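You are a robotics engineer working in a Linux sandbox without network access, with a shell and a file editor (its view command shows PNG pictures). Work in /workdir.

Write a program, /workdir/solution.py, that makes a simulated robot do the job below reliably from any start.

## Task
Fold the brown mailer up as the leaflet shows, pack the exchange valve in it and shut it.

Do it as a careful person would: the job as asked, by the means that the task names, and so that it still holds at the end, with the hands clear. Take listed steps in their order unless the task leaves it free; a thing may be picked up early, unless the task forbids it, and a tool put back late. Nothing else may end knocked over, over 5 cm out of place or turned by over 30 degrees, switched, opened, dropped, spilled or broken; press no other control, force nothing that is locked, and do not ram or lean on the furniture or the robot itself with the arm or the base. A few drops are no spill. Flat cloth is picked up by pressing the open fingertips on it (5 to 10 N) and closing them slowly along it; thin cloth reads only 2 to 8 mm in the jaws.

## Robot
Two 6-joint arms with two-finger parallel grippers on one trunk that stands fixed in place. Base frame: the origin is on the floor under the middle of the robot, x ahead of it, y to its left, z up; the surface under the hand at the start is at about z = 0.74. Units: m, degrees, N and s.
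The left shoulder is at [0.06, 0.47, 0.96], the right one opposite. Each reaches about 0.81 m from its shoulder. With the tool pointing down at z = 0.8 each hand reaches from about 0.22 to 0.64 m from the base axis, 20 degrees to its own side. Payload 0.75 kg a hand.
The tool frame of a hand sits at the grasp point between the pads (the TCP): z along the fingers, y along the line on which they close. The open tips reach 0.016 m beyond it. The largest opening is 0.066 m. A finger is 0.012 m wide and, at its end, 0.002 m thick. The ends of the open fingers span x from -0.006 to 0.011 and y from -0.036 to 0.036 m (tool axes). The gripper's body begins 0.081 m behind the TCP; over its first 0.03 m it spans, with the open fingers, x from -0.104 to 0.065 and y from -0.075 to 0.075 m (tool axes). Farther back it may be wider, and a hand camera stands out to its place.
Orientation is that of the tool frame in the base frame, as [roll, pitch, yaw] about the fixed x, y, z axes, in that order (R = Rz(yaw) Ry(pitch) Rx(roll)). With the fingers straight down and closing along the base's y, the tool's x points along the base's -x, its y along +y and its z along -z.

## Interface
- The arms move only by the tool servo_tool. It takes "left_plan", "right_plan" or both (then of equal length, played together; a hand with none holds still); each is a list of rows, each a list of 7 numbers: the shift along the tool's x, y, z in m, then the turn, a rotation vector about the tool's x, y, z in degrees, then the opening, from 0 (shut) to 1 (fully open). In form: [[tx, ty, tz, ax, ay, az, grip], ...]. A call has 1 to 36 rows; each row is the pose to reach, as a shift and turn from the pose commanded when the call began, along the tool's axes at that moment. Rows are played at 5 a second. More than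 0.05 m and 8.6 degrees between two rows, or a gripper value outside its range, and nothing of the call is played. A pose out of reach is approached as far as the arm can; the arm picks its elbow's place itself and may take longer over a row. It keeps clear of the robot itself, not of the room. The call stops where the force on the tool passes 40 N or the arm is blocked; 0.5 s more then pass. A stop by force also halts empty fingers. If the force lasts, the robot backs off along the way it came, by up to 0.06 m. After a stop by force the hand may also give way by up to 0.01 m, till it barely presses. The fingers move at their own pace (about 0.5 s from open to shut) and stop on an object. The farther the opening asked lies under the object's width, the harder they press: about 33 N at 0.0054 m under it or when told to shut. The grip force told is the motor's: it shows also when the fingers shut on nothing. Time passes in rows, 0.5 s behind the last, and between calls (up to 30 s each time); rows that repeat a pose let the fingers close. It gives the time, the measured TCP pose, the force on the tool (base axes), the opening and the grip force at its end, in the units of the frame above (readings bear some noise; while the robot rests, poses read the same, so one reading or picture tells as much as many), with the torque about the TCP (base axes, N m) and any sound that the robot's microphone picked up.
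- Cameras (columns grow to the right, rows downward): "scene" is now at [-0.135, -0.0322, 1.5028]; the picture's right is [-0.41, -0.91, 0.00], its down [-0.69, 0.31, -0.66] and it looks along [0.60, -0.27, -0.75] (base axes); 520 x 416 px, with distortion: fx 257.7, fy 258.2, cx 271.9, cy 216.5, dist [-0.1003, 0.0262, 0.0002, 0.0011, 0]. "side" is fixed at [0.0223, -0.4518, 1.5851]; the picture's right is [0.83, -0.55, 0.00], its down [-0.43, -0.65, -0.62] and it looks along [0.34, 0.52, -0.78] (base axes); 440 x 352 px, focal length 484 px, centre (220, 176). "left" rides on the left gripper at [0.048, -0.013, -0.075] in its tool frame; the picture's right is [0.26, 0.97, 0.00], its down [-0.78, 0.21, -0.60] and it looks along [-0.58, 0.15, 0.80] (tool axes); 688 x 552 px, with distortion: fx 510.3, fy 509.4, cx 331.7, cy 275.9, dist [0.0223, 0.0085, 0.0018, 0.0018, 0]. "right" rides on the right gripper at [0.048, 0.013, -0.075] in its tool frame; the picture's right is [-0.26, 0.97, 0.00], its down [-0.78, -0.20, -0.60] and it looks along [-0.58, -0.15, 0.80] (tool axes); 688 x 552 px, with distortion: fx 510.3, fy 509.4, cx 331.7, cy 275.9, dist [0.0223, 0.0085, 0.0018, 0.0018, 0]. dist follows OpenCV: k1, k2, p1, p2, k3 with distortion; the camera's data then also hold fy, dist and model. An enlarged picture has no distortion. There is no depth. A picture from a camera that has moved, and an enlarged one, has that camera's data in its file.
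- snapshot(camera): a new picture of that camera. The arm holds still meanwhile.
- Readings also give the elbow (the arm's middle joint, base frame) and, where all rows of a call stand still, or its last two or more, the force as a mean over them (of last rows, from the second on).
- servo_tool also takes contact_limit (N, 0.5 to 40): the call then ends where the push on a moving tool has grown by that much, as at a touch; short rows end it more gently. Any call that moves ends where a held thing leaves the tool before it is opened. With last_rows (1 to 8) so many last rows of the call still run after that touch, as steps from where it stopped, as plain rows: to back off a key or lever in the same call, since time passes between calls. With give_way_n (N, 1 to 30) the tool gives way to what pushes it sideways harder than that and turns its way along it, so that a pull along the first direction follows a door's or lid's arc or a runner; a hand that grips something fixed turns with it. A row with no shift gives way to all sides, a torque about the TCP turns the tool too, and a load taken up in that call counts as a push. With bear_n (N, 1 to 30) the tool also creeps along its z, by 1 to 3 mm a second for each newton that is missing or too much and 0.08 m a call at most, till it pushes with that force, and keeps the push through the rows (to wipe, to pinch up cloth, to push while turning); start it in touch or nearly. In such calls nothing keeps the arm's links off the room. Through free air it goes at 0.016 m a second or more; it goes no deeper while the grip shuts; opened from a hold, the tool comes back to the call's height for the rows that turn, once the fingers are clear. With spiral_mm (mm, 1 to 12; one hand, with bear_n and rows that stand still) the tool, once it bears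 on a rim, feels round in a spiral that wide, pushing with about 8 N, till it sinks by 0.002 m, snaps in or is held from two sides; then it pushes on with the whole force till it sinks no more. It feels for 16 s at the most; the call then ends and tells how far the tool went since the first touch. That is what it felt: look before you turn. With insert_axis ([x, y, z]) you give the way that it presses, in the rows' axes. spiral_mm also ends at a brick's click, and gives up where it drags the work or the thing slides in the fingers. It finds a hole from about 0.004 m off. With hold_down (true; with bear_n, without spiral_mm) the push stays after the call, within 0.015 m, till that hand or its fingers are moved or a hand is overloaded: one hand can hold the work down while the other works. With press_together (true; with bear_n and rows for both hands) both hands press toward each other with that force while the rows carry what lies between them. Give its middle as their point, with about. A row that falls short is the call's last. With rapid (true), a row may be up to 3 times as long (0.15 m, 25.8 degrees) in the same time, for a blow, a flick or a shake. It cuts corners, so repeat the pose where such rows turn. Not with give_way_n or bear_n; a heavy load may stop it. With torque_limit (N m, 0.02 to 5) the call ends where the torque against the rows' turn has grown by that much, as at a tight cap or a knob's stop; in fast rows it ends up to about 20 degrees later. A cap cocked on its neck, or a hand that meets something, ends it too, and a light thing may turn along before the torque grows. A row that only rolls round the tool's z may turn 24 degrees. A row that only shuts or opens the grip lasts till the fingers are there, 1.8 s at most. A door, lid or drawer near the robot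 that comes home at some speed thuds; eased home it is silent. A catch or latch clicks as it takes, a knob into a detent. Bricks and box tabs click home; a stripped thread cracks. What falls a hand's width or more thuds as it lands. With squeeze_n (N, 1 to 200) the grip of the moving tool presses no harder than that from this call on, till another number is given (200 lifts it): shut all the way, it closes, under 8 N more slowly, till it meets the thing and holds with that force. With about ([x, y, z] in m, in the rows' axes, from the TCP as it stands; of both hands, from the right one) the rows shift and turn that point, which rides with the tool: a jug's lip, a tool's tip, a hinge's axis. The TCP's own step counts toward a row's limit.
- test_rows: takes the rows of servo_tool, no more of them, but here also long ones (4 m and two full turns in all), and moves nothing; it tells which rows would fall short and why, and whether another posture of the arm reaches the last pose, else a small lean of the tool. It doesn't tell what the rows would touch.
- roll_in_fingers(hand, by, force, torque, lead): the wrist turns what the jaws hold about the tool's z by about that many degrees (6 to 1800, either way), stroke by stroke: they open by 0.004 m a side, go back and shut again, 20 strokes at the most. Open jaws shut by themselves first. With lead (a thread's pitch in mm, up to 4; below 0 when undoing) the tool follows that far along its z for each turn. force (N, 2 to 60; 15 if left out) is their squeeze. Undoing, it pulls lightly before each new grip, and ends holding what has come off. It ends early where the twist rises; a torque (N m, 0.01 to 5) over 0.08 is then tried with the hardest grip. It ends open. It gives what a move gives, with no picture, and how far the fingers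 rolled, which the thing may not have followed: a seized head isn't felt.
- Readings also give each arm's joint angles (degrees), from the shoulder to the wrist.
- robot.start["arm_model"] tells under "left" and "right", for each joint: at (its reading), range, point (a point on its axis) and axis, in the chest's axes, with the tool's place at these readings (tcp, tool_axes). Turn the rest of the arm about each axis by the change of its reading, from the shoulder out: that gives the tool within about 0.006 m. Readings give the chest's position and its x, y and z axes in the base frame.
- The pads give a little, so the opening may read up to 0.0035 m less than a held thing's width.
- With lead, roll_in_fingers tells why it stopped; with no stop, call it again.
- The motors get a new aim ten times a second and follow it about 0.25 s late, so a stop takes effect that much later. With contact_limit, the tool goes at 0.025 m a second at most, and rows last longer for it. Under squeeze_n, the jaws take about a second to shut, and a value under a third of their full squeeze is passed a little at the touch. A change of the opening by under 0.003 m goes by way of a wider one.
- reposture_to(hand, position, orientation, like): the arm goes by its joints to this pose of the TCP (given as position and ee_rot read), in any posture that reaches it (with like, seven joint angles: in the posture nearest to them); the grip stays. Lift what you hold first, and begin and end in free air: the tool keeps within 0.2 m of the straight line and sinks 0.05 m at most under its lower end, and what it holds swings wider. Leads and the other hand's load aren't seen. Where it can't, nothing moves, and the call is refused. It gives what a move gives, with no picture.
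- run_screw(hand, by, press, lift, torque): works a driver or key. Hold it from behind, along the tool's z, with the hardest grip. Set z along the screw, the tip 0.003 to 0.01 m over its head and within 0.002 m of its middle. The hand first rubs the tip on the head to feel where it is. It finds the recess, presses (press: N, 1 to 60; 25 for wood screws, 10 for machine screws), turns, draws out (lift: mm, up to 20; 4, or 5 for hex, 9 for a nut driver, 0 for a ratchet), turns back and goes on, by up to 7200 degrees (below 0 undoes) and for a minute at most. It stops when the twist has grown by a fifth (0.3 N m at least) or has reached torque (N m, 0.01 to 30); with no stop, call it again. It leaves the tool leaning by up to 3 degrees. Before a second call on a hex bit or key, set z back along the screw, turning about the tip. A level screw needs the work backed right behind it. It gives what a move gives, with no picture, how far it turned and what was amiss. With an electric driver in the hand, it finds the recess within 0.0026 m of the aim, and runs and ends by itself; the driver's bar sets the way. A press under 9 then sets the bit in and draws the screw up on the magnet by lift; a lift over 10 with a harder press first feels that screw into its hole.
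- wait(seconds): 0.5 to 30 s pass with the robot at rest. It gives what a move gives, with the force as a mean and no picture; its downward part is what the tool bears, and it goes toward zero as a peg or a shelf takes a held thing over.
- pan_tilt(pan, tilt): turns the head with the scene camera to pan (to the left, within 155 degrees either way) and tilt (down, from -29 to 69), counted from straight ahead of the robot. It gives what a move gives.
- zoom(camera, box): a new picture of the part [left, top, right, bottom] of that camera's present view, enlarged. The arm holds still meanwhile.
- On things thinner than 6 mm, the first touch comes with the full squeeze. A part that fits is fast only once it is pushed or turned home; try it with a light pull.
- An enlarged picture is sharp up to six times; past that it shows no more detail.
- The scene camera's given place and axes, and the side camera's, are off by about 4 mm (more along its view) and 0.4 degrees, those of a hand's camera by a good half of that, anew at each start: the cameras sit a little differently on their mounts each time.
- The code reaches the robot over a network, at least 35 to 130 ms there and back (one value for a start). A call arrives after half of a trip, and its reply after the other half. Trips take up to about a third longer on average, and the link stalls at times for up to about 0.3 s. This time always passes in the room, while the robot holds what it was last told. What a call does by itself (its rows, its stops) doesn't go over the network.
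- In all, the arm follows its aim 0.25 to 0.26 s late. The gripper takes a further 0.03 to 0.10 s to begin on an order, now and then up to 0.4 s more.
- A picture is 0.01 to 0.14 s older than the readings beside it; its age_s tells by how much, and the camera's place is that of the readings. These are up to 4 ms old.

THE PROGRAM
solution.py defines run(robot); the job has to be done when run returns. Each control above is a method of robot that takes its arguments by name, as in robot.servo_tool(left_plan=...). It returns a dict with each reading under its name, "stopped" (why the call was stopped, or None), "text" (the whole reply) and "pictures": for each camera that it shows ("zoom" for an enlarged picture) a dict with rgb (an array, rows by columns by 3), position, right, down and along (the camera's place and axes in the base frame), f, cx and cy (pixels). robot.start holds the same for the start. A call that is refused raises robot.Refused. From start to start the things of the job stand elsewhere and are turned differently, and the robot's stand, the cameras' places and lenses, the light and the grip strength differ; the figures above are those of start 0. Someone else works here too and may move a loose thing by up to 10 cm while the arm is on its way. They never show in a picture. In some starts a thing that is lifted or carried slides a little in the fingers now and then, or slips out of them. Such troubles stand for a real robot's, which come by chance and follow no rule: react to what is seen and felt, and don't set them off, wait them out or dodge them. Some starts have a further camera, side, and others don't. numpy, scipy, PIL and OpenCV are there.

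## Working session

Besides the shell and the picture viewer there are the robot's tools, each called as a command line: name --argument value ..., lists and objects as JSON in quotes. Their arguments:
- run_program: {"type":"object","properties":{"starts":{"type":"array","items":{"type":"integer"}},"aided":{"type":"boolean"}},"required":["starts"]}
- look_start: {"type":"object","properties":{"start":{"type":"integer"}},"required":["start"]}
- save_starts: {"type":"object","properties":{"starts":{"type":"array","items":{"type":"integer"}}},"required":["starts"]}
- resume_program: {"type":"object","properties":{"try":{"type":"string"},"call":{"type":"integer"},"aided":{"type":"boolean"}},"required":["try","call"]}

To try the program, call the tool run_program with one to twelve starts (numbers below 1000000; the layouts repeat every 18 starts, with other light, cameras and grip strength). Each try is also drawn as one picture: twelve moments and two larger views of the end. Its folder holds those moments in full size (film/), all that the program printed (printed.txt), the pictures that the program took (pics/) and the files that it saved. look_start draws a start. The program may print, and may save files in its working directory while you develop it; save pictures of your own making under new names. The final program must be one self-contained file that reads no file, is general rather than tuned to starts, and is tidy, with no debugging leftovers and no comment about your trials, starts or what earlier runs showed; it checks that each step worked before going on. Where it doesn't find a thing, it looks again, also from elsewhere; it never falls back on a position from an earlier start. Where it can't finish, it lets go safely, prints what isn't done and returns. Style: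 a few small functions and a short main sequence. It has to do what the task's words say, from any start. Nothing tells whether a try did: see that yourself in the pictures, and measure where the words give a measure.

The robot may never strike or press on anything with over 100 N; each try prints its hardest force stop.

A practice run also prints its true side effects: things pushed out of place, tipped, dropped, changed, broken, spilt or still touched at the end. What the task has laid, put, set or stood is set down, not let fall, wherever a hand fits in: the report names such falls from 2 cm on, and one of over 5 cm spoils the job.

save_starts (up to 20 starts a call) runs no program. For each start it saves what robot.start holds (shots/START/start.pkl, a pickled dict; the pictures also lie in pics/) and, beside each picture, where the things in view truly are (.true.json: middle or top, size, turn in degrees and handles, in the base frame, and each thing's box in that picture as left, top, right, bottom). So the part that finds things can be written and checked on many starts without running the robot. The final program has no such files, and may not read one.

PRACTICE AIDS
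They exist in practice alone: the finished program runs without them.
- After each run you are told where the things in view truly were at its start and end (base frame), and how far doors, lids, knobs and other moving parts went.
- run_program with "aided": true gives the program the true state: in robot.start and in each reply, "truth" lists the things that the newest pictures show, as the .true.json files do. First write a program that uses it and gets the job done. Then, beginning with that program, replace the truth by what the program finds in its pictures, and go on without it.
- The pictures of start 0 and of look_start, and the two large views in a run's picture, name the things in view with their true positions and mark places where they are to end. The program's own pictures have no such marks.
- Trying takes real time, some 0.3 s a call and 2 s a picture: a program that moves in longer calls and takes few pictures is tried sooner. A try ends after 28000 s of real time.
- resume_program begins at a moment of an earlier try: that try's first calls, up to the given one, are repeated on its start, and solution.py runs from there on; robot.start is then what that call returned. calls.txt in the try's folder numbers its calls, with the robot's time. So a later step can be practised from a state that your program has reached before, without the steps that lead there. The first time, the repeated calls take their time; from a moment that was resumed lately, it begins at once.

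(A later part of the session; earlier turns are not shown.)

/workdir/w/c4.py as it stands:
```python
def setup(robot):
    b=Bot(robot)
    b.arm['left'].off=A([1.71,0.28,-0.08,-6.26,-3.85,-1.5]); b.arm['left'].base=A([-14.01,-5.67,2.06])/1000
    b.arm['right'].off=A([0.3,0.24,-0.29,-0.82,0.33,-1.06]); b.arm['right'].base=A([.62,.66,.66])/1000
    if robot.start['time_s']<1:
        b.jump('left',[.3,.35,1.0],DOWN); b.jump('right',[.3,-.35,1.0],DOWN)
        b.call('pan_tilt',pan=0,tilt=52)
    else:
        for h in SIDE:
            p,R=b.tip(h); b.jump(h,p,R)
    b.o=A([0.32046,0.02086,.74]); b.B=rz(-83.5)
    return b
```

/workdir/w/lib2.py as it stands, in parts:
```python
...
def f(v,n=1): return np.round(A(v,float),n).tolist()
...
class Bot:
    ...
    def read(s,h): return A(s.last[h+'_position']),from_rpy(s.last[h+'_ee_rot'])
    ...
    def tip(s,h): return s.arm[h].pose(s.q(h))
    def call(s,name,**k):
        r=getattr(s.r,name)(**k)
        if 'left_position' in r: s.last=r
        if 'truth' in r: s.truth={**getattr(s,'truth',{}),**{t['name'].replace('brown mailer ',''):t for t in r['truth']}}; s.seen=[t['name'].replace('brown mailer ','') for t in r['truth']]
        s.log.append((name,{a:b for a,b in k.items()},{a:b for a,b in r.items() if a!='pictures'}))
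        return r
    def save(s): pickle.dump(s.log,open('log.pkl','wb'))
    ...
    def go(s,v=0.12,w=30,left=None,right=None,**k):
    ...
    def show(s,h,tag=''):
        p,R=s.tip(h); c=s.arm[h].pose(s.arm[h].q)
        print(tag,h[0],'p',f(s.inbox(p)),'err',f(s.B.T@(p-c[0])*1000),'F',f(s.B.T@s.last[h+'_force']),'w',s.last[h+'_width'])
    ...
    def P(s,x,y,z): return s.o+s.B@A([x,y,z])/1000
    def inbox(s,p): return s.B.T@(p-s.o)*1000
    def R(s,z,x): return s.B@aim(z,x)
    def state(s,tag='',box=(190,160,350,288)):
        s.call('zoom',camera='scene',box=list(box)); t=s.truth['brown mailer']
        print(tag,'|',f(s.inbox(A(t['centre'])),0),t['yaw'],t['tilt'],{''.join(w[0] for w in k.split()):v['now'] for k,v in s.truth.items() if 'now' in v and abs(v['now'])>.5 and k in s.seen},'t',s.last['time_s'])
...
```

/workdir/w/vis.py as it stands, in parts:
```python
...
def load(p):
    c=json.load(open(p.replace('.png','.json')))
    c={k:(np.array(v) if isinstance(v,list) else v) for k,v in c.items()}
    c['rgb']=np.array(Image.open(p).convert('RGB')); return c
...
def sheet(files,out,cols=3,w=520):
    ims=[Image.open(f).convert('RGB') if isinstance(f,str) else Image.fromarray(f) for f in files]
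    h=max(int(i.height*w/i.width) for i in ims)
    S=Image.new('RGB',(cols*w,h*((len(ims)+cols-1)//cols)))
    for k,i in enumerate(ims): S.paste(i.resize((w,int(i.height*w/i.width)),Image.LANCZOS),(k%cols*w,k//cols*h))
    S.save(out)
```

run_program --starts '[4]' --aided true

```text
start 4: the program ran to its end; ended at 25 s after 27 calls; force stops 0; side effects: mailer is still touched; mailer right inner is still touched; picture: runs/009_start4/film.png
truly, at the start (base frame, m): brown mailer middle [0.32, 0.021, 0.741], turned -83.0 degrees; exchange valve middle [0.491, -0.175, 0.763], turned 6.0 degrees; brown mailer inside top [0.324, 0.021, 0.743], turned -83.0 degrees; brown mailer right wall top middle [0.339, -0.138, 0.741], turned to 0.0 degrees (shut 90.0, open 0.0); brown mailer right inner wall middle [0.342, -0.17, 0.741], turned to 0.0 degrees (shut 90.0, open 0.0); brown mailer right outer wall middle [0.335, -0.106, 0.741], turned to -0.0 degrees (shut 90.0, open 0.0); brown mailer right front ear middle [0.248, -0.109, 0.741], turned to -0.0 degrees (shut 90.0, open 0.0); brown mailer left outer wall middle [0.306, 0.148, 0.741], turned to -0.0 degrees (shut 90.0, open 0.0); brown mailer left back ear middle [0.393, 0.151, 0.741], turned to 0.0 degrees (shut 90.0, open 0.0); brown mailer left wall top middle [0.302, 0.18, 0.741], turned to 0.0 degrees (shut 90.0, open 0.0); brown mailer right back ear middle [0.42, -0.09, 0.741], turned to 0.0 degrees (shut 90.0, open 0.0); brown mailer left inner wall middle [0.299, 0.211, 0.741], turned to 0.0 degrees (shut 90.0, open 0.0); brown mailer left front ear middle [0.221, 0.131, 0.741], turned to -0.0 degrees (shut 90.0, open 0.0); brown mailer back wall middle [0.408, 0.031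, 0.741], turned to -0.0 degrees (shut 90.0, open 0.0); brown mailer front wall middle [0.233, 0.011, 0.741], turned to 0.0 degrees (shut 90.0, open 0.0); brown mailer left lid wing middle [0.483, 0.148, 0.741], turned to 0.0 degrees (shut 90.0, open 0.0)
truly, at the end (base frame, m): brown mailer middle [0.323, 0.021, 0.741], turned -82.0 degrees; exchange valve middle [0.491, -0.175, 0.763], turned 6.0 degrees; brown mailer inside top [0.327, 0.022, 0.743], turned -82.0 degrees; brown mailer right inner wall middle [0.348, -0.165, 0.756], turned to 14.9 degrees (shut 90.0, open 0.0); brown mailer left outer wall middle [0.306, 0.148, 0.741], turned to 0.0 degrees (shut 90.0, open 0.0); brown mailer right wall top middle [0.344, -0.137, 0.742], turned to 12.8 degrees (shut 90.0, open 0.0); brown mailer left wall top middle [0.302, 0.18, 0.741], turned to -0.0 degrees (shut 90.0, open 0.0); brown mailer right outer wall middle [0.34, -0.105, 0.741], turned to -0.0 degrees (shut 90.0, open 0.0); brown mailer left back ear middle [0.393, 0.153, 0.742], turned to 0.0 degrees (shut 90.0, open 0.0); brown mailer left front ear middle [0.221, 0.13, 0.742], turned to 0.0 degrees (shut 90.0, open 0.0); brown mailer back wall middle [0.411, 0.033, 0.742], turned to 0.0 degrees (shut 90.0, open 0.0); brown mailer front wall middle [0.236, 0.01, 0.742], turned to 0.1 degrees (shut 90.0, open 0.0); brown mailer left inner wall middle [0.298, 0.211, 0.742], turned to -0.0 degrees (shut 90.0, open 0.0); brown mailer right back ear middle [0.425, -0.087, 0.742], turned to 0.0 degrees (shut 90.0, open 0.0); brown mailer right front ear middle [0.253, -0.11, 0.742], turned to -0.0 degrees (shut 90.0, open 0.0); brown mailer left lid wing middle [0.483, 0.152, 0.742], turned to 0.0 degrees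 (shut 90.0, open 0.0)
truly, parts that move: brown mailer right wall top turns from 90 (shut) to 0 (open) degrees: 0 at the start, 0 to 12.8 on the way, 12.8 at the end; brown mailer right inner wall turns from 90 (shut) to 0 (open) degrees: 0 at the start, 0 to 14.9 on the way, 14.9 at the end; brown mailer right outer wall turns from 90 (shut) to 0 (open) degrees: -0 at the start, -0 to 1 on the way, -0 at the end; brown mailer right front ear turns from 90 (shut) to 0 (open) degrees: -0 at the start, -0 to -0 on the way, -0 at the end; brown mailer left outer wall turns from 90 (shut) to 0 (open) degrees: -0 at the start, -0 to -0 on the way, 0 at the end; brown mailer left back ear turns from 90 (shut) to 0 (open) degrees: 0 at the start, 0 to 0 on the way, 0 at the end; brown mailer left wall top turns from 90 (shut) to 0 (open) degrees: 0 at the start, 0 to 0 on the way, -0 at the end; brown mailer right back ear turns from 90 (shut) to 0 (open) degrees: 0 at the start, 0 to 0 on the way, 0 at the end
start | [-0.0, -0.0, 1.0] -83.0 0 {} t 4.5
 l p [-59.4, 0.3, 4.9] err [0.6, 0.3, 0.9] F [-4.6, -1.5, 11.9] w 0.0
 r p [205.9, -0.5, 25.1] err [2.6, -0.5, 0.3] F [5.2, -6.8, 10.0] w 0.0652
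222 r p [205.6, 0.5, 25.2] err [8.4, 0.5, 0.4] F [10.9, -9.5, 14.2] w 0.0653
222 | [2.0, 0.0, 1.0] -83.0 0 {} t 16.4
219 r p [204.8, 1.3, 25.2] err [10.6, 1.3, 0.5] F [14.3, -10.6, 17.2] w 0.0653
219 | [2.0, 0.0, 1.0] -83.0 0 {} t 17.2
216 r p [202.8, 3.5, 25.2] err [11.6, 3.5, 0.4] F [7.5, -7.2, 6.4] w 0.0655
216 | [2.0, 0.0, 1.0] -83.0 0 {} t 18.1
213 r p [202.1, 4.9, 25.3] err [13.9, 4.9, 0.6] F [16.2, -10.8, 19.0] w 0.0654
213 | [2.0, 0.0, 1.0] -83.0 0 {} t 18.9
208 r p [198.7, 7.5, 25.1] err [15.5, 7.5, 0.4] F [17.1, -8.6, 19.6] w 0.0658
208 | [2.0, 0.0, 1.0] -83.0 0 {} t 20.0
200 r p [197.0, 8.8, 25.0] err [21.8, 8.8, 0.3] F [22.7, -12.7, 22.8] w 0.0661
200 | [2.0, 0.0, 1.0] -83.0 0 {} t 21.0
199 r p [195.7, 10.6, 25.1] err [21.4, 10.6, -4.7] F [11.3, 0.2, -2.0] w 0.0662
199 | [1.0, 1.0, 1.0] -83.0 0 {} t 22.0
198 r p [194.9, 11.5, 31.6] err [21.7, 11.5, -5.1] F [12.0, 2.6, -2.0] w 0.0662
198 | [0.0, 2.0, 1.0] -83.0 0 {'rwt': 2.2, 'riw': 2.2, 'row': 1.0} t 23.1
190 r p [188.3, 13.9, 52.3] err [23.0, 13.9, -2.4] F [15.9, -2.2, 3.2] w 0.0662
190 | [0.0, 3.0, 1.0] -82.0 0 {'rwt': 12.8, 'riw': 14.8} t 24.7
```

```bash
cd /workdir; cat > w/e6.py <<'E'
def run(robot):
    b=setup(robot)
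    b.state('start',(170,150,380,318))
    Z=(170,170,290,266)
    RR=b.R([-.6,.3,-.8],[0,-1,0])
    b.go(right=[dict(p=b.P(20,140,60),R=RR,g=0)])
    b.go(v=.05,right=[dict(p=b.P(20,140,4)),dict(F=[0,0,-6],n=3)]); b.show('right')
    t=np.radians(25); R=b.R([np.sin(t),0,-np.cos(t)],[0,-1,0]); low=R[:,1]*np.sign(-R[2,1])*.034
    b.go(left=[dict(p=b.P(-142,188,40)-low,R=R,g=1)])
    b.go(v=.05,left=[dict(p=b.P(-141,188,5)-low)]); b.show('left')
    b.go(v=.02,left=[dict(p=b.P(-141,188,1.5)-low)]); b.show('left')
    b.go(v=.02,left=[dict(p=b.P(-136,188,1.5)-low,F=b.B@[2,0,0])]); b.show('left'); b.state('',Z)
    arc=lambda r,a: b.P(-87.2-r*np.cos(np.radians(a)),188,1.5+r*np.sin(np.radians(a)))
    b.go(v=.03,left=[dict(p=arc(49,a)-low) for a in range(10,61,10)]); b.show('left'); b.state('at 60',Z)
    b.go(v=.05,left=[dict(p=b.P(-150,188,30)-low,F=[0,0,0])]); b.state('free',Z)
    b.call('wait',seconds=5); b.state('5s',Z)
    for top in (90,110,130,150,175):
        b.go(v=.08,left=[dict(p=b.P(-145,188,8)-low)]+[dict(p=arc(40,a)-low) for a in np.linspace(10,top-5,8)]); b.show('left'); b.state('at %d'%top,Z)
        b.go(v=.08,left=[dict(p=arc(42,a)-low) for a in np.linspace(top-10,60,4)]+[dict(p=b.P(-150,188,40)-low)]); b.state('free',Z)
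        b.call('wait',seconds=5); b.state('5s',Z)
    b.call('wait',seconds=25); b.state('30s',Z)
    b.call('wait',seconds=30); b.state('60s',Z)
    b.save()
E
cat w/lib2.py w/c4.py w/e6.py > solution.py
```

```text
(no output)
```

run_program --starts '[4]' --aided true

```text
start 4: the program ran to its end; ended at 140 s after 51 calls; force stops 0; side effects: mailer lid is still touched; picture: runs/010_start4/film.png
truly, at the start (base frame, m): brown mailer middle [0.32, 0.021, 0.741], turned -83.0 degrees; exchange valve middle [0.491, -0.175, 0.763], turned 6.0 degrees; brown mailer inside top [0.324, 0.021, 0.743], turned -83.0 degrees; brown mailer right wall top middle [0.339, -0.138, 0.741], turned to 0.0 degrees (shut 90.0, open 0.0); brown mailer right inner wall middle [0.342, -0.17, 0.741], turned to 0.0 degrees (shut 90.0, open 0.0); brown mailer right outer wall middle [0.335, -0.106, 0.741], turned to -0.0 degrees (shut 90.0, open 0.0); brown mailer right front ear middle [0.248, -0.109, 0.741], turned to -0.0 degrees (shut 90.0, open 0.0); brown mailer left outer wall middle [0.306, 0.148, 0.741], turned to -0.0 degrees (shut 90.0, open 0.0); brown mailer left back ear middle [0.393, 0.151, 0.741], turned to 0.0 degrees (shut 90.0, open 0.0); brown mailer left wall top middle [0.302, 0.18, 0.741], turned to 0.0 degrees (shut 90.0, open 0.0); brown mailer right back ear middle [0.42, -0.09, 0.741], turned to 0.0 degrees (shut 90.0, open 0.0); brown mailer left inner wall middle [0.299, 0.211, 0.741], turned to 0.0 degrees (shut 90.0, open 0.0); brown mailer left front ear middle [0.221, 0.131, 0.741], turned to -0.0 degrees (shut 90.0, open 0.0); brown mailer back wall middle [0.408, 0.031, 0.741], turned to -0.0 degrees (shut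 90.0, open 0.0); brown mailer front wall middle [0.233, 0.011, 0.741], turned to 0.0 degrees (shut 90.0, open 0.0); brown mailer left lid wing middle [0.483, 0.148, 0.741], turned to 0.0 degrees (shut 90.0, open 0.0)
truly, at the end (base frame, m): brown mailer middle [0.322, 0.023, 0.742], turned -84.0 degrees; exchange valve middle [0.491, -0.175, 0.763], turned 6.0 degrees; brown mailer inside top [0.326, 0.024, 0.743], turned -84.0 degrees; brown mailer lid middle [0.496, 0.043, 0.741], turned to 0.0 degrees (shut 90.0, open 0.0); brown mailer back wall middle [0.41, 0.033, 0.741], turned to -0.0 degrees (shut 90.0, open 0.0); brown mailer left lid wing middle [0.485, 0.151, 0.742], turned to 0.1 degrees (shut 90.0, open 0.0); brown mailer right lid wing middle [0.509, -0.065, 0.742], turned to 0.1 degrees (shut 90.0, open 0.0); brown mailer right back ear middle [0.422, -0.087, 0.742], turned to 0.1 degrees (shut 90.0, open 0.0); brown mailer left back ear middle [0.395, 0.153, 0.742], turned to 0.0 degrees (shut 90.0, open 0.0); brown mailer tuck flap middle [0.578, 0.052, 0.741], turned to 0.0 degrees (shut 90.0, open 0.0); brown mailer right outer wall middle [0.337, -0.103, 0.741], turned to 0.0 degrees (shut 90.0, open 0.0); brown mailer right wall top middle [0.34, -0.136, 0.741], turned to -0.0 degrees (shut 90.0, open 0.0); brown mailer left outer wall middle [0.308, 0.15, 0.742], turned to -0.0 degrees (shut 90.0, open 0.0); brown mailer left wall top middle [0.305, 0.182, 0.741], turned to 0.0 degrees (shut 90.0, open 0.0); brown mailer right inner wall middle [0.344, -0.167, 0.741], turned to 0.0 degrees (shut 90.0, open 0.0); brown mailer left inner wall middle [0.301, 0.214, 0.741], turned to 0.0 degrees (shut 90.0, open 0.0)
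truly, parts that move: brown mailer right wall top turns from 90 (shut) to 0 (open) degrees: 0 at the start, 0 to 0 on the way, -0 at the end; brown mailer right inner wall turns from 90 (shut) to 0 (open) degrees: 0 at the start, 0 to 0 on the way, 0 at the end; brown mailer right outer wall turns from 90 (shut) to 0 (open) degrees: -0 at the start, -0 to -0 on the way, 0 at the end; brown mailer right front ear turns from 90 (shut) to 0 (open) degrees: -0 at the start, -0 to -0 on the way, -0 at the end; brown mailer left outer wall turns from 90 (shut) to 0 (open) degrees: -0 at the start, -0 to -0 on the way, -0 at the end; brown mailer left back ear turns from 90 (shut) to 0 (open) degrees: 0 at the start, 0 to 0 on the way, 0 at the end; brown mailer left wall top turns from 90 (shut) to 0 (open) degrees: 0 at the start, 0 to 0 on the way, 0 at the end; brown mailer right back ear turns from 90 (shut) to 0 (open) degrees: 0 at the start, 0 to 0.1 on the way, 0.1 at the end
start | [-0.0, -0.0, 1.0] -83.0 0 {} t 4.5
 r p [19.1, 140.3, 5.1] err [-0.9, 0.3, 1.1] F [3.6, -2.6, 6.9] w 0.0
 l p [-111.2, 185.8, 17.8] err [-1.0, -2.2, -1.6] F [-1.3, -3.9, 1.2] w 0.066
 l p [-110.5, 186.3, 15.0] err [-0.3, -1.7, -0.9] F [-1.8, -3.6, 1.0] w 0.066
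 l p [-107.9, 187.9, 14.9] err [-2.7, -0.1, -0.9] F [-4.8, -3.9, 2.2] w 0.066
 | [-2.0, 2.0, 2.0] -84.0 0 {} t 18.1
 l p [-79.8, 187.0, 58.8] err [1.1, -1.0, 0.5] F [-2.4, -3.9, 0.2] w 0.066
at 60 | [-2.0, 2.0, 2.0] -84.0 0 {} t 21.2
free | [-2.0, 2.0, 2.0] -84.0 0 {} t 22.8
5s | [-2.0, 2.0, 2.0] -84.0 0 {} t 28.5
 l p [-59.9, 186.8, 55.2] err [-0.1, -1.2, -0.5] F [-3.8, -3.6, 0.6] w 0.066
at 90 | [-2.0, 2.0, 2.0] -84.0 0 {} t 31.3
free | [-2.0, 2.0, 2.0] -84.0 0 {} t 33.4
5s | [-2.0, 2.0, 2.0] -84.0 0 {} t 39.0
 l p [-46.0, 187.3, 53.9] err [0.0, -0.7, -0.6] F [-4.1, -4.0, 0.4] w 0.066
at 110 | [-2.0, 2.0, 2.0] -84.0 0 {} t 42.0
free | [-2.0, 2.0, 2.0] -84.0 0 {} t 44.1
5s | [-2.0, 2.0, 2.0] -84.0 0 {} t 49.7
 l p [-32.3, 186.2, 48.6] err [1.1, -1.8, -0.0] F [-5.2, -4.7, 0.3] w 0.066
at 130 | [-2.0, 2.0, 2.0] -84.0 0 {} t 52.8
free | [-2.0, 2.0, 2.0] -84.0 0 {} t 54.8
5s | [-2.0, 2.0, 2.0] -84.0 0 {} t 60.5
 l p [-23.5, 187.5, 38.6] err [0.1, -0.5, -0.2] F [-4.6, -4.2, 1.6] w 0.066
at 150 | [-2.0, 2.0, 2.0] -84.0 0 {} t 63.5
free | [-2.0, 2.0, 2.0] -84.0 0 {} t 66.3
5s | [-2.0, 2.0, 2.0] -84.0 0 {} t 71.9
 l p [-17.8, 187.9, 23.0] err [-0.8, -0.1, 0.2] F [-3.8, -4.4, 1.8] w 0.066
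at 175 | [-2.0, 2.0, 2.0] -84.0 0 {} t 75.0
free | [-2.0, 2.0, 2.0] -84.0 0 {} t 77.6
5s | [-2.0, 2.0, 2.0] -84.0 0 {} t 83.3
30s | [-2.0, 2.0, 2.0] -84.0 0 {} t 108.9
60s | [-2.0, 2.0, 2.0] -84.0 0 {} t 139.5
```

```bash
cd /workdir; python3 - <<'E'
s=open('w/e6.py').read()
s=s.replace("dict(p=b.P(-136,188,1.5)-low,F=b.B@[2,0,0])]","dict(p=b.P(-132,188,1.5)-low,F=b.B@[2,0,0])]").replace("arc(49,a)","arc(45,a)")
s=s.replace("    b.call('wait',seconds=5); b.state('5s',Z)\n    for top","    b.call('wait',seconds=5); b.state('5s',Z)\n    if b.truth['left lid wing']['now']<3: return\n    for top")
open('w/e6.py','w').write(s)
E
cat w/lib2.py w/c4.py w/e6.py > solution.py
```

```text
(no output)
```

run_program --starts '[4]' --aided true

```text
start 4: the program ran to its end; ended at 29 s after 17 calls; force stops 0; side effects: mailer lid is still touched; picture: runs/011_start4/film.png
truly, at the start (base frame, m): brown mailer middle [0.32, 0.021, 0.741], turned -83.0 degrees; exchange valve middle [0.491, -0.175, 0.763], turned 6.0 degrees; brown mailer inside top [0.324, 0.021, 0.743], turned -83.0 degrees; brown mailer right wall top middle [0.339, -0.138, 0.741], turned to 0.0 degrees (shut 90.0, open 0.0); brown mailer right inner wall middle [0.342, -0.17, 0.741], turned to 0.0 degrees (shut 90.0, open 0.0); brown mailer right outer wall middle [0.335, -0.106, 0.741], turned to -0.0 degrees (shut 90.0, open 0.0); brown mailer right front ear middle [0.248, -0.109, 0.741], turned to -0.0 degrees (shut 90.0, open 0.0); brown mailer left outer wall middle [0.306, 0.148, 0.741], turned to -0.0 degrees (shut 90.0, open 0.0); brown mailer left back ear middle [0.393, 0.151, 0.741], turned to 0.0 degrees (shut 90.0, open 0.0); brown mailer left wall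 top middle [0.302, 0.18, 0.741], turned to 0.0 degrees (shut 90.0, open 0.0); brown mailer right back ear middle [0.42, -0.09, 0.741], turned to 0.0 degrees (shut 90.0, open 0.0); brown mailer left inner wall middle [0.299, 0.211, 0.741], turned to 0.0 degrees (shut 90.0, open 0.0); brown mailer left front ear middle [0.221, 0.131, 0.741], turned to -0.0 degrees (shut 90.0, open 0.0); brown mailer back wall middle [0.408, 0.031, 0.741], turned to -0.0 degrees (shut 90.0, open 0.0); brown mailer front wall middle [0.233, 0.011, 0.741], turned to 0.0 degrees (shut 90.0, open 0.0); brown mailer left lid wing middle [0.483, 0.148, 0.741], turned to 0.0 degrees (shut 90.0, open 0.0)
truly, at the end (base frame, m): brown mailer middle [0.323, 0.024, 0.742], turned -84.0 degrees; exchange valve middle [0.491, -0.175, 0.763], turned 6.0 degrees; brown mailer inside top [0.327, 0.024, 0.743], turned -84.0 degrees; brown mailer lid middle [0.496, 0.042, 0.741], turned to 0.0 degrees (shut 90.0, open 0.0); brown mailer back wall middle [0.411, 0.033, 0.741], turned to -0.0 degrees (shut 90.0, open 0.0); brown mailer left lid wing middle [0.487, 0.15, 0.742], turned to 1.0 degrees (shut 90.0, open 0.0); brown mailer right lid wing middle [0.509, -0.066, 0.742], turned to 0.0 degrees (shut 90.0, open 0.0); brown mailer right back ear middle [0.421, -0.088, 0.742], turned to 0.0 degrees (shut 90.0, open 0.0); brown mailer left back ear middle [0.397, 0.153, 0.742], turned to 0.0 degrees (shut 90.0, open 0.0); brown mailer tuck flap middle [0.579, 0.05, 0.741], turned to 0.0 degrees (shut 90.0, open 0.0); brown mailer right outer wall middle [0.336, -0.103, 0.742], turned to 0.0 degrees (shut 90.0, open 0.0); brown mailer right wall top middle [0.339, -0.135, 0.742], turned to -0.0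 degrees (shut 90.0, open 0.0); brown mailer left outer wall middle [0.31, 0.151, 0.742], turned to -0.0 degrees (shut 90.0, open 0.0); brown mailer left wall top middle [0.307, 0.183, 0.742], turned to -0.0 degrees (shut 90.0, open 0.0); brown mailer left inner wall middle [0.304, 0.215, 0.742], turned to 0.0 degrees (shut 90.0, open 0.0); brown mailer right inner wall middle [0.342, -0.167, 0.742], turned to -0.0 degrees (shut 90.0, open 0.0)
truly, parts that move: brown mailer right wall top turns from 90 (shut) to 0 (open) degrees: 0 at the start, 0 to 0 on the way, -0 at the end; brown mailer right inner wall turns from 90 (shut) to 0 (open) degrees: 0 at the start, 0 to 0 on the way, -0 at the end; brown mailer right outer wall turns from 90 (shut) to 0 (open) degrees: -0 at the start, -0 to -0 on the way, 0 at the end; brown mailer right front ear turns from 90 (shut) to 0 (open) degrees: -0 at the start, -0 to -0 on the way, -0 at the end; brown mailer left outer wall turns from 90 (shut) to 0 (open) degrees: -0 at the start, -0 to -0 on the way, -0 at the end; brown mailer left back ear turns from 90 (shut) to 0 (open) degrees: 0 at the start, 0 to 0 on the way, 0 at the end; brown mailer left wall top turns from 90 (shut) to 0 (open) degrees: 0 at the start, 0 to 0 on the way, -0 at the end; brown mailer right back ear turns from 90 (shut) to 0 (open) degrees: 0 at the start, 0 to 0 on the way, 0 at the end
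start | [-0.0, -0.0, 1.0] -83.0 0 {} t 4.5
 r p [20.0, 141.3, 5.5] err [0.0, 1.3, 1.5] F [3.9, -3.7, 6.8] w 0.0002
 l p [-110.3, 188.5, 20.5] err [-0.1, 0.5, 1.2] F [-0.2, -1.6, 1.8] w 0.066
 l p [-110.7, 187.7, 16.1] err [-0.5, -0.3, 0.2] F [-2.4, -3.2, 2.4] w 0.066
 l p [-106.8, 191.1, 15.4] err [-5.6, 3.1, -0.5] F [-6.6, -5.1, 1.5] w 0.066
 | [-3.0, 3.0, 2.0] -84.0 0 {} t 18.2
 l p [-77.1, 186.7, 55.4] err [1.8, -1.3, 0.5] F [-2.4, -3.9, 0.2] w 0.066
at 60 | [-3.0, 3.0, 2.0] -84.0 0 {'llw': 1.1} t 21.3
free | [-3.0, 3.0, 2.0] -84.0 0 {'llw': 1.1} t 22.9
5s | [-3.0, 3.0, 2.0] -84.0 0 {'llw': 1.0} t 28.6
```

```bash
cd /workdir/w; python3 -c "
from vis import *
import pickle
for n,k,r in pickle.load(open('../runs/011_start4/log.pkl','rb')): print(n,r.get('time_s'),[t['now'] for t in r.get('truth',[]) if 'left lid wing' in t['name']] if 'truth' in r else None)
sheet(sorted(glob.glob('../runs/011_start4/pics/*zoom.png'))[1:3],'a.png',2,600)
"
```

```text
Traceback (most recent call last):
  File "<string>", line 4, in <module>
    for n,k,r in pickle.load(open('../runs/011_start4/log.pkl','rb')): print(n,r.get('time_s'),[t['now'] for t in r.get('truth',[]) if 'left lid wing' in t['name']] if 'truth' in r else None)
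                             ~~~~^^^^^^^^^^^^^^^^^^^^^^^^^^^^^^^^^^^
FileNotFoundError: [Errno 2] No such file or directory: '../runs/011_start4/log.pkl'
```

View /workdir/w/a.png

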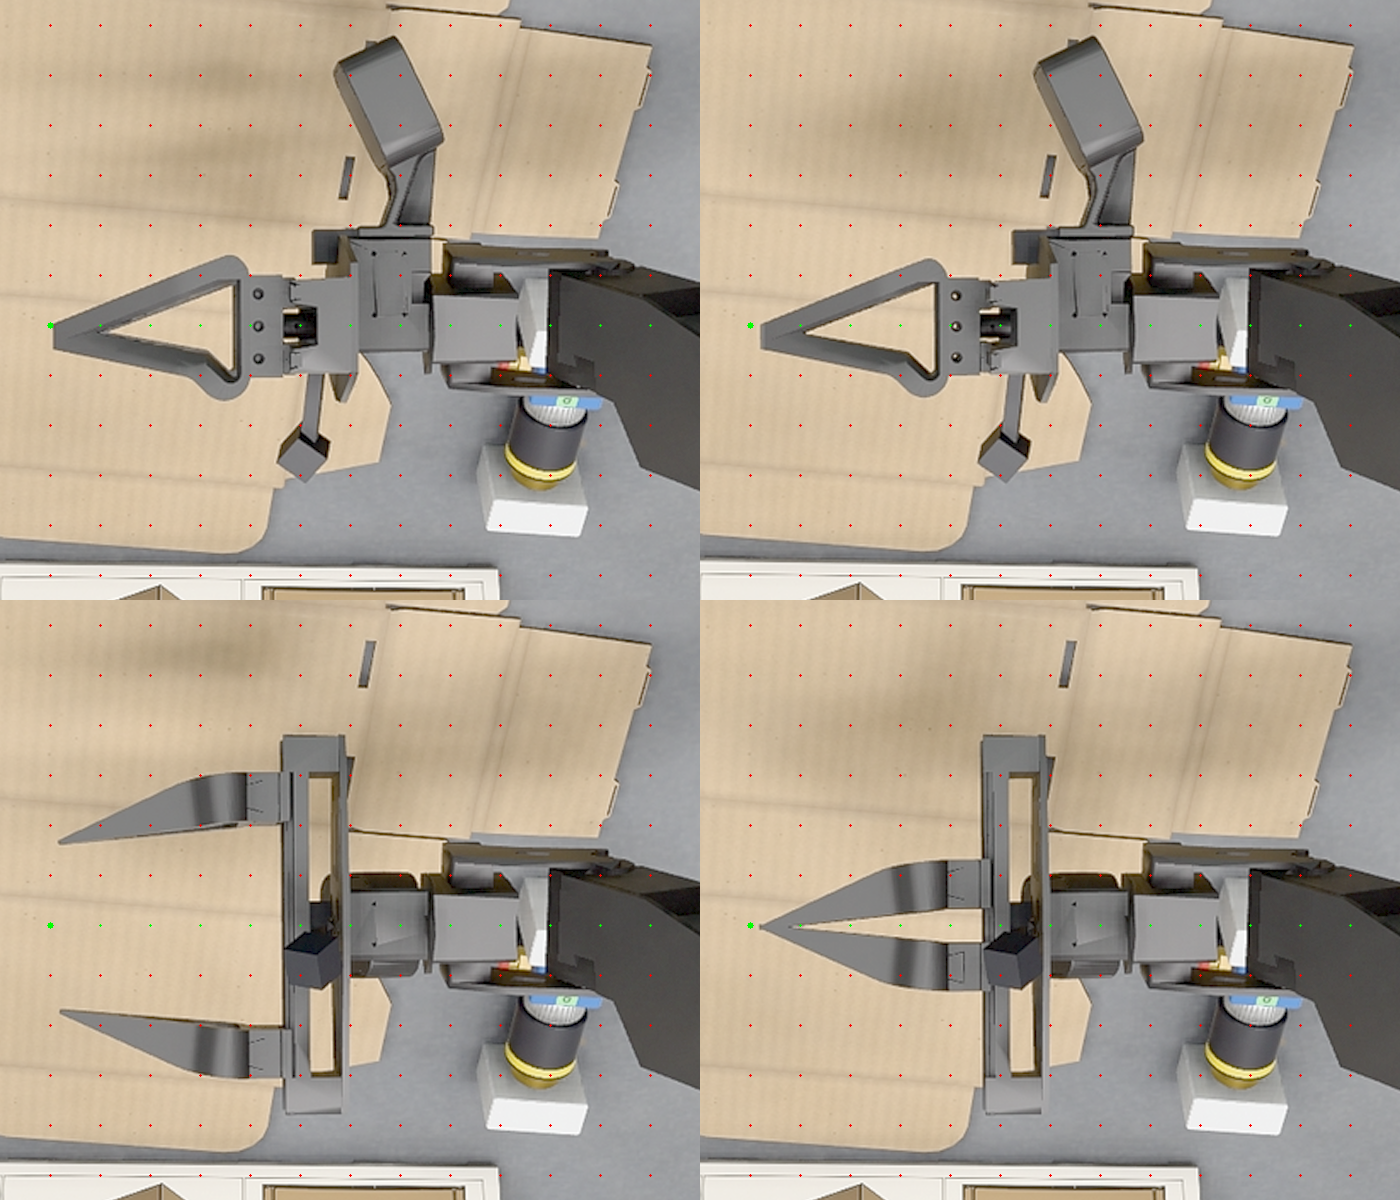

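```bash
cd /workdir/w; rm -f a.png; python3 -c "
import pickle
print([(n,[t['now'] for t in r.get('truth',[]) if 'right inner' in t['name']] if 'truth' in r else None) for n,k,r in pickle.load(open('../runs/009_start4/log.pkl','rb'))[-8:]])
"; cd ..
cat > w/e7.py <<'E'
def run(robot):
    b=setup(robot)
    Z=(170,170,290,266)
    RR=b.R([-.6,.0,-.8],[-1,0,0])
    b.go(right=[dict(p=b.P(20,175,60),R=RR,g=1)])
    b.go(v=.05,right=[dict(p=b.P(20,175,5)),dict(F=[0,0,-10],n=3)]); b.show('right')
    t=np.radians(25); R=b.R([np.sin(t),0,-np.cos(t)],[0,-1,0]); low=R[:,1]*np.sign(-R[2,1])*.033
    b.go(left=[dict(p=b.P(-142,188,40)-low,R=R,g=1)])
    b.go(v=.05,left=[dict(p=b.P(-143,188,5)-low)]); b.state('',Z)
    b.go(v=.02,left=[dict(p=b.P(-142,188,1.5)-low)])
    b.go(v=.02,left=[dict(p=b.P(-131,188,1.5)-low,F=b.B@[2,0,0])]); b.show('left'); b.state('',Z)
    arc=lambda r,a: b.P(-87.2-r*np.cos(np.radians(a)),188,1.5+r*np.sin(np.radians(a)))
    for a in (3,6,10,15,20,30,40,50,60):
        b.go(v=.02,left=[dict(p=arc(44,a)-low)]); r=b.call('snapshot',camera='left')
        print(a,f(b.inbox(b.tip('left')[0]+low)),f(b.B.T@b.last['left_force']),b.truth['left lid wing']['now'],b.truth['lid']['now'])
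    b.state('at 60',Z)
    b.go(v=.05,left=[dict(p=b.P(-150,188,30)-low,F=[0,0,0])]); b.state('free',Z)
    b.call('wait',seconds=5); b.state('5s',Z)
    if b.truth['left lid wing']['now']<3: return
    for top in (90,110,130,150,175):
        b.go(v=.08,left=[dict(p=b.P(-145,188,8)-low)]+[dict(p=arc(40,a)-low) for a in np.linspace(10,top-5,8)]); b.state('at %d'%top,Z)
        b.go(v=.08,left=[dict(p=arc(42,a)-low) for a in np.linspace(top-10,60,4)]+[dict(p=b.P(-150,188,40)-low)]); b.state('free',Z)
    b.call('wait',seconds=5); b.state('5s',Z)
    b.call('wait',seconds=25); b.state('30s',Z)
    b.call('wait',seconds=30); b.state('60s',Z)
E
cat w/lib2.py w/c4.py w/e7.py > solution.py
```

```text
[('zoom', [-0.0]), ('servo_tool', [0.0]), ('zoom', [0.0]), ('servo_tool', [2.2]), ('zoom', [2.2]), ('servo_tool', [14.8]), ('zoom', [14.8]), ('snapshot', [14.9])]
```

run_program --starts '[4]' --aided true

```text
start 4: the program ran to its end; ended at 35 s after 34 calls; force stops 0; side effects: mailer lid is still touched; picture: runs/012_start4/film.png
truly, at the start (base frame, m): brown mailer middle [0.32, 0.021, 0.741], turned -83.0 degrees; exchange valve middle [0.491, -0.175, 0.763], turned 6.0 degrees; brown mailer inside top [0.324, 0.021, 0.743], turned -83.0 degrees; brown mailer right wall top middle [0.339, -0.138, 0.741], turned to 0.0 degrees (shut 90.0, open 0.0); brown mailer right inner wall middle [0.342, -0.17, 0.741], turned to 0.0 degrees (shut 90.0, open 0.0); brown mailer right outer wall middle [0.335, -0.106, 0.741], turned to -0.0 degrees (shut 90.0, open 0.0); brown mailer right front ear middle [0.248, -0.109, 0.741], turned to -0.0 degrees (shut 90.0, open 0.0); brown mailer left outer wall middle [0.306, 0.148, 0.741], turned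 to -0.0 degrees (shut 90.0, open 0.0); brown mailer left back ear middle [0.393, 0.151, 0.741], turned to 0.0 degrees (shut 90.0, open 0.0); brown mailer left wall top middle [0.302, 0.18, 0.741], turned to 0.0 degrees (shut 90.0, open 0.0); brown mailer right back ear middle [0.42, -0.09, 0.741], turned to 0.0 degrees (shut 90.0, open 0.0); brown mailer left inner wall middle [0.299, 0.211, 0.741], turned to 0.0 degrees (shut 90.0, open 0.0); brown mailer left front ear middle [0.221, 0.131, 0.741], turned to -0.0 degrees (shut 90.0, open 0.0); brown mailer back wall middle [0.408, 0.031, 0.741], turned to -0.0 degrees (shut 90.0, open 0.0); brown mailer front wall middle [0.233, 0.011, 0.741], turned to 0.0 degrees (shut 90.0, open 0.0); brown mailer left lid wing middle [0.483, 0.148, 0.741], turned to 0.0 degrees (shut 90.0, open 0.0)
truly, at the end (base frame, m): brown mailer middle [0.322, 0.021, 0.742], turned -83.0 degrees; exchange valve middle [0.491, -0.175, 0.763], turned 6.0 degrees; brown mailer inside top [0.326, 0.022, 0.743], turned -83.0 degrees; brown mailer lid middle [0.495, 0.041, 0.741], turned to 0.0 degrees (shut 90.0, open 0.0); brown mailer left lid wing middle [0.484, 0.149, 0.742], turned to 1.0 degrees (shut 90.0, open 0.0); brown mailer right lid wing middle [0.508, -0.066, 0.741], turned to 0.0 degrees (shut 90.0, open 0.0); brown mailer tuck flap middle [0.577, 0.051, 0.741], turned to 0.0 degrees (shut 90.0, open 0.0); brown mailer back wall middle [0.409, 0.031, 0.741], turned to -0.0 degrees (shut 90.0, open 0.0); brown mailer left back ear middle [0.394, 0.151, 0.742], turned to 0.0 degrees (shut 90.0, open 0.0); brown mailer right back ear middle [0.422, -0.089, 0.742], turned to 0.0 degrees (shut 90.0, open 0.0); brown mailer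 left outer wall middle [0.307, 0.148, 0.742], turned to -0.0 degrees (shut 90.0, open 0.0); brown mailer left wall top middle [0.303, 0.18, 0.741], turned to 0.0 degrees (shut 90.0, open 0.0); brown mailer right outer wall middle [0.336, -0.105, 0.741], turned to 0.0 degrees (shut 90.0, open 0.0); brown mailer left inner wall middle [0.3, 0.212, 0.741], turned to 0.0 degrees (shut 90.0, open 0.0); brown mailer right wall top middle [0.34, -0.138, 0.741], turned to 0.0 degrees (shut 90.0, open 0.0); leaflet middle [0.712, 0.052, 0.873], turned -88.0 degrees
truly, parts that move: brown mailer right wall top turns from 90 (shut) to 0 (open) degrees: 0 at the start, 0 to 0 on the way, 0 at the end; brown mailer right inner wall turns from 90 (shut) to 0 (open) degrees: 0 at the start, 0 to 0 on the way, 0 at the end; brown mailer right outer wall turns from 90 (shut) to 0 (open) degrees: -0 at the start, -0 to -0 on the way, 0 at the end; brown mailer right front ear turns from 90 (shut) to 0 (open) degrees: -0 at the start, -0 to -0 on the way, -0 at the end; brown mailer left outer wall turns from 90 (shut) to 0 (open) degrees: -0 at the start, -0 to -0 on the way, -0 at the end; brown mailer left back ear turns from 90 (shut) to 0 (open) degrees: 0 at the start, 0 to 0 on the way, 0 at the end; brown mailer left wall top turns from 90 (shut) to 0 (open) degrees: 0 at the start, 0 to 0 on the way, 0 at the end; brown mailer right back ear turns from 90 (shut) to 0 (open) degrees: 0 at the start, 0 to 0 on the way, 0 at the end
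 r p [18.4, 175.5, 4.5] err [-1.6, 0.5, -0.5] F [1.7, -3.7, 8.0] w 0.0661
 | [-0.0, 1.0, 2.0] -83.0 0 {} t 16.4
 l p [-107.2, 190.1, 15.0] err [-6.1, 2.1, -0.5] F [-7.9, -4.6, 4.1] w 0.066
 | [0.0, 2.0, 2.0] -83.0 0 {} t 18.5
3 [-136.9, 190.4, 1.8] [-2.1, 0.9, -2.8] 0.8 0.0
6 [-136.8, 190.5, 4.1] [-4.2, 1.3, -2.3] 1.0 0.0
10 [-128.1, 186.6, 10.7] [0.2, 0.8, -2.5] 1.0 0.0
15 [-128.2, 186.5, 12.7] [0.3, -0.4, -2.5] 1.0 0.0
20 [-126.8, 187.7, 17.6] [-0.4, 1.2, -1.7] 1.0 0.0
30 [-123.8, 187.4, 24.0] [1.2, 0.6, -2.2] 1.0 0.0
40 [-119.8, 187.1, 30.6] [-0.4, 0.0, -1.6] 1.0 0.0
50 [-114.1, 187.9, 37.3] [-1.3, -0.8, -2.0] 1.0 0.0
60 [-107.4, 187.4, 40.3] [-3.4, -4.9, 0.0] 1.0 0.0
at 60 | [0.0, 2.0, 2.0] -83.0 0 {'llw': 1.0} t 27.2
free | [0.0, 2.0, 2.0] -83.0 0 {'llw': 1.0} t 29.0
5s | [0.0, 2.0, 2.0] -83.0 0 {'llw': 1.0} t 34.6
```

```bash
cd /workdir; cat > w/e8.py <<'E'
def run(robot):
    b=setup(robot)
    Z=(170,170,290,266)
    RR=b.R([-.6,.0,-.8],[-1,0,0])
    b.go(right=[dict(p=b.P(20,175,60),R=RR,g=1)])
    b.go(v=.05,right=[dict(p=b.P(20,175,5)),dict(F=[0,0,-10],n=3)]); b.state('',Z)
    arc=lambda r,a,z=1.5: b.P(-87.2-r*np.cos(np.radians(a)),188,z+r*np.sin(np.radians(a)))
    for tilt,push in ((25,4),(45,4),(25,9),(45,9),(10,9)):
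        t=np.radians(tilt); R=b.R([np.sin(t),0,-np.cos(t)],[0,-1,0]); low=R[:,1]*np.sign(-R[2,1])*.033
        S=lambda: (f(b.inbox(b.tip('left')[0]+low)),b.truth['left lid wing']['now'])
        b.go(left=[dict(p=b.P(-142,188,20)-low,R=R,g=1)])
        b.go(v=.03,left=[dict(p=b.P(-140,188,5)-low),dict(p=b.P(-140,188,-1)-low,v=.015)]); z=S()[0][2]; out=[S()]
        b.go(v=.02,left=[dict(p=b.P(-136+push,188,z)-low)]); out.append(S())
        for a in (3,6,12,20):
            b.go(v=.02,left=[dict(p=arc(49-push,a,z)-low)]); out.append(S())
        print(tilt,push,out)
        if out[-1][1]>12: break
    else: return
    for a in (30,40,50,60):
        b.go(v=.02,left=[dict(p=arc(49-push,a)-low)]); print(a,S())
    b.state('at 60',Z)
    b.go(v=.05,left=[dict(p=b.P(-150,188,30)-low,F=[0,0,0])]); b.state('free',Z)
    b.call('wait',seconds=5); print(S())
    for top in (90,110,130,150,175):
        b.go(v=.08,left=[dict(p=b.P(-145,188,8)-low)]+[dict(p=arc(40,a)-low) for a in np.linspace(10,top-5,8)]); print(top,S(),end=' ')
        b.go(v=.08,left=[dict(p=arc(42,a)-low) for a in np.linspace(top-10,60,4)]+[dict(p=b.P(-150,188,40)-low)]); print(S()[1],end=' ')
        b.call('wait',seconds=3); print(S()[1])
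    for t in (5,25,30):
        b.call('wait',seconds=t); print(t,S()[1])
E
cat w/lib2.py w/c4.py w/e8.py > solution.py
```

```text
(no output)
```

run_program --starts '[4]' --aided true

```text
start 4: the program ran to its end; ended at 53 s after 41 calls; force stops 0; side effects: mailer lid is still touched; picture: runs/013_start4/film.png
truly, at the start (base frame, m): brown mailer middle [0.32, 0.021, 0.741], turned -83.0 degrees; exchange valve middle [0.491, -0.175, 0.763], turned 6.0 degrees; brown mailer inside top [0.324, 0.021, 0.743], turned -83.0 degrees; brown mailer right wall top middle [0.339, -0.138, 0.741], turned to 0.0 degrees (shut 90.0, open 0.0); brown mailer right inner wall middle [0.342, -0.17, 0.741], turned to 0.0 degrees (shut 90.0, open 0.0); brown mailer right outer wall middle [0.335, -0.106, 0.741], turned to -0.0 degrees (shut 90.0, open 0.0); brown mailer right front ear middle [0.248, -0.109, 0.741], turned to -0.0 degrees (shut 90.0, open 0.0); brown mailer left outer wall middle [0.306, 0.148, 0.741], turned to -0.0 degrees (shut 90.0, open 0.0); brown mailer left back ear middle [0.393, 0.151, 0.741], turned to 0.0 degrees (shut 90.0, open 0.0); brown mailer left wall top middle [0.302, 0.18, 0.741], turned to 0.0 degrees (shut 90.0, open 0.0); brown mailer right back ear middle [0.42, -0.09, 0.741], turned to 0.0 degrees (shut 90.0, open 0.0); brown mailer left inner wall middle [0.299, 0.211, 0.741], turned to 0.0 degrees (shut 90.0, open 0.0); brown mailer left front ear middle [0.221, 0.131, 0.741], turned to -0.0 degrees (shut 90.0, open 0.0); brown mailer back wall middle [0.408, 0.031, 0.741], turned to -0.0 degrees (shut 90.0, open 0.0); brown mailer front wall middle [0.233, 0.011, 0.741], turned to 0.0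 degrees (shut 90.0, open 0.0); brown mailer left lid wing middle [0.483, 0.148, 0.741], turned to 0.0 degrees (shut 90.0, open 0.0)
truly, at the end (base frame, m): brown mailer middle [0.323, 0.023, 0.742], turned -84.0 degrees; exchange valve middle [0.491, -0.175, 0.763], turned 6.0 degrees; brown mailer inside top [0.327, 0.023, 0.743], turned -84.0 degrees; brown mailer lid middle [0.496, 0.04, 0.741], turned to 0.0 degrees (shut 90.0, open 0.0); brown mailer left lid wing middle [0.486, 0.148, 0.741], turned to 0.0 degrees (shut 90.0, open 0.0); brown mailer right lid wing middle [0.508, -0.067, 0.742], turned to 0.1 degrees (shut 90.0, open 0.0); brown mailer tuck flap middle [0.578, 0.049, 0.741], turned to 0.0 degrees (shut 90.0, open 0.0); brown mailer back wall middle [0.41, 0.032, 0.741], turned to -0.0 degrees (shut 90.0, open 0.0); brown mailer left back ear middle [0.397, 0.152, 0.742], turned to 0.0 degrees (shut 90.0, open 0.0); brown mailer right back ear middle [0.421, -0.089, 0.742], turned to 0.0 degrees (shut 90.0, open 0.0); brown mailer left outer wall middle [0.31, 0.15, 0.742], turned to -0.0 degrees (shut 90.0, open 0.0); brown mailer left wall top middle [0.306, 0.182, 0.742], turned to -0.0 degrees (shut 90.0, open 0.0); brown mailer right outer wall middle [0.335, -0.104, 0.742], turned to 0.0 degrees (shut 90.0, open 0.0); brown mailer left inner wall middle [0.303, 0.213, 0.742], turned to -0.0 degrees (shut 90.0, open 0.0); leaflet middle [0.712, 0.052, 0.873], turned -88.0 degrees; brown mailer right wall top middle [0.339, -0.136, 0.742], turned to -0.0 degrees (shut 90.0, open 0.0)
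truly, parts that move: brown mailer right wall top turns from 90 (shut) to 0 (open) degrees: 0 at the start, 0 to 0 on the way, -0 at the end; brown mailer right inner wall turns from 90 (shut) to 0 (open) degrees: 0 at the start, 0 to 0 on the way, -0 at the end; brown mailer right outer wall turns from 90 (shut) to 0 (open) degrees: -0 at the start, -0 to -0 on the way, 0 at the end; brown mailer right front ear turns from 90 (shut) to 0 (open) degrees: -0 at the start, -0 to -0 on the way, -0 at the end; brown mailer left outer wall turns from 90 (shut) to 0 (open) degrees: -0 at the start, -0 to -0 on the way, -0 at the end; brown mailer left back ear turns from 90 (shut) to 0 (open) degrees: 0 at the start, 0 to 0 on the way, 0 at the end; brown mailer left wall top turns from 90 (shut) to 0 (open) degrees: 0 at the start, 0 to 0 on the way, -0 at the end; brown mailer right back ear turns from 90 (shut) to 0 (open) degrees: 0 at the start, 0 to 0 on the way, 0 at the end
 | [-1.0, 1.0, 2.0] -83.0 0 {} t 11.4
25 4 [([-140.6, 188.4, 1.6], 0.0), ([-137.3, 190.8, 1.3], 0.0), ([-137.4, 190.3, 1.4], 0.0), ([-131.9, 186.8, 6.0], 0.0), ([-130.3, 187.7, 11.0], 0.0), ([-129.7, 187.6, 16.6], 0.0)]
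45 4 [([-140.3, 187.7, 1.6], 0.0), ([-137.7, 191.0, 1.8], 0.0), ([-137.2, 191.2, 1.9], 0.2), ([-137.3, 190.7, 2.9], 1.3), ([-136.7, 190.6, 7.6], 6.7), ([-128.5, 186.1, 16.0], 0.1)]
25 9 [([-139.8, 187.5, 1.2], 0.1), ([-136.6, 192.9, 1.0], 0.0), ([-136.6, 193.0, 1.5], 1.1), ([-136.6, 194.0, 2.8], 2.6), ([-125.7, 187.8, 10.2], 0.7), ([-124.1, 187.4, 14.9], 0.7)]
45 9 [([-140.2, 187.7, 1.9], 0.7), ([-135.7, 190.9, 1.6], 0.6), ([-135.6, 191.2, 1.1], 0.6), ([-135.3, 191.6, 3.6], 2.8), ([-135.3, 191.4, 5.5], 5.5), ([-134.5, 191.9, 9.5], 9.9)]
10 9 [([-140.3, 188.2, 0.9], 0.0), ([-135.7, 191.0, 0.7], 0.0), ([-135.7, 190.8, 0.6], 0.4), ([-135.5, 190.9, 1.9], 1.9), ([-135.5, 191.0, 4.9], 5.6), ([-132.8, 191.5, 11.5], 0.0)]
```

```bash
cd /workdir
python3 - <<'E'
s=open('w/e8.py').read()
s=s.replace("((25,4),(45,4),(25,9),(45,9),(10,9))","((45,14),(45,20))").replace("F=[0,0,-10]","F=[0,0,-15]").replace("(3,6,12,20)","(6,12,20,30)").replace("(30,40,50,60)","(40,50,60,70)")
s=s.replace("b.truth['left lid wing']['now'])","b.truth['left lid wing']['now'],f(b.B.T@b.last['left_force'],0))")
open('w/e8.py','w').write(s)
E
cat w/lib2.py w/c4.py w/e8.py > solution.py
```

```text
(no output)
```

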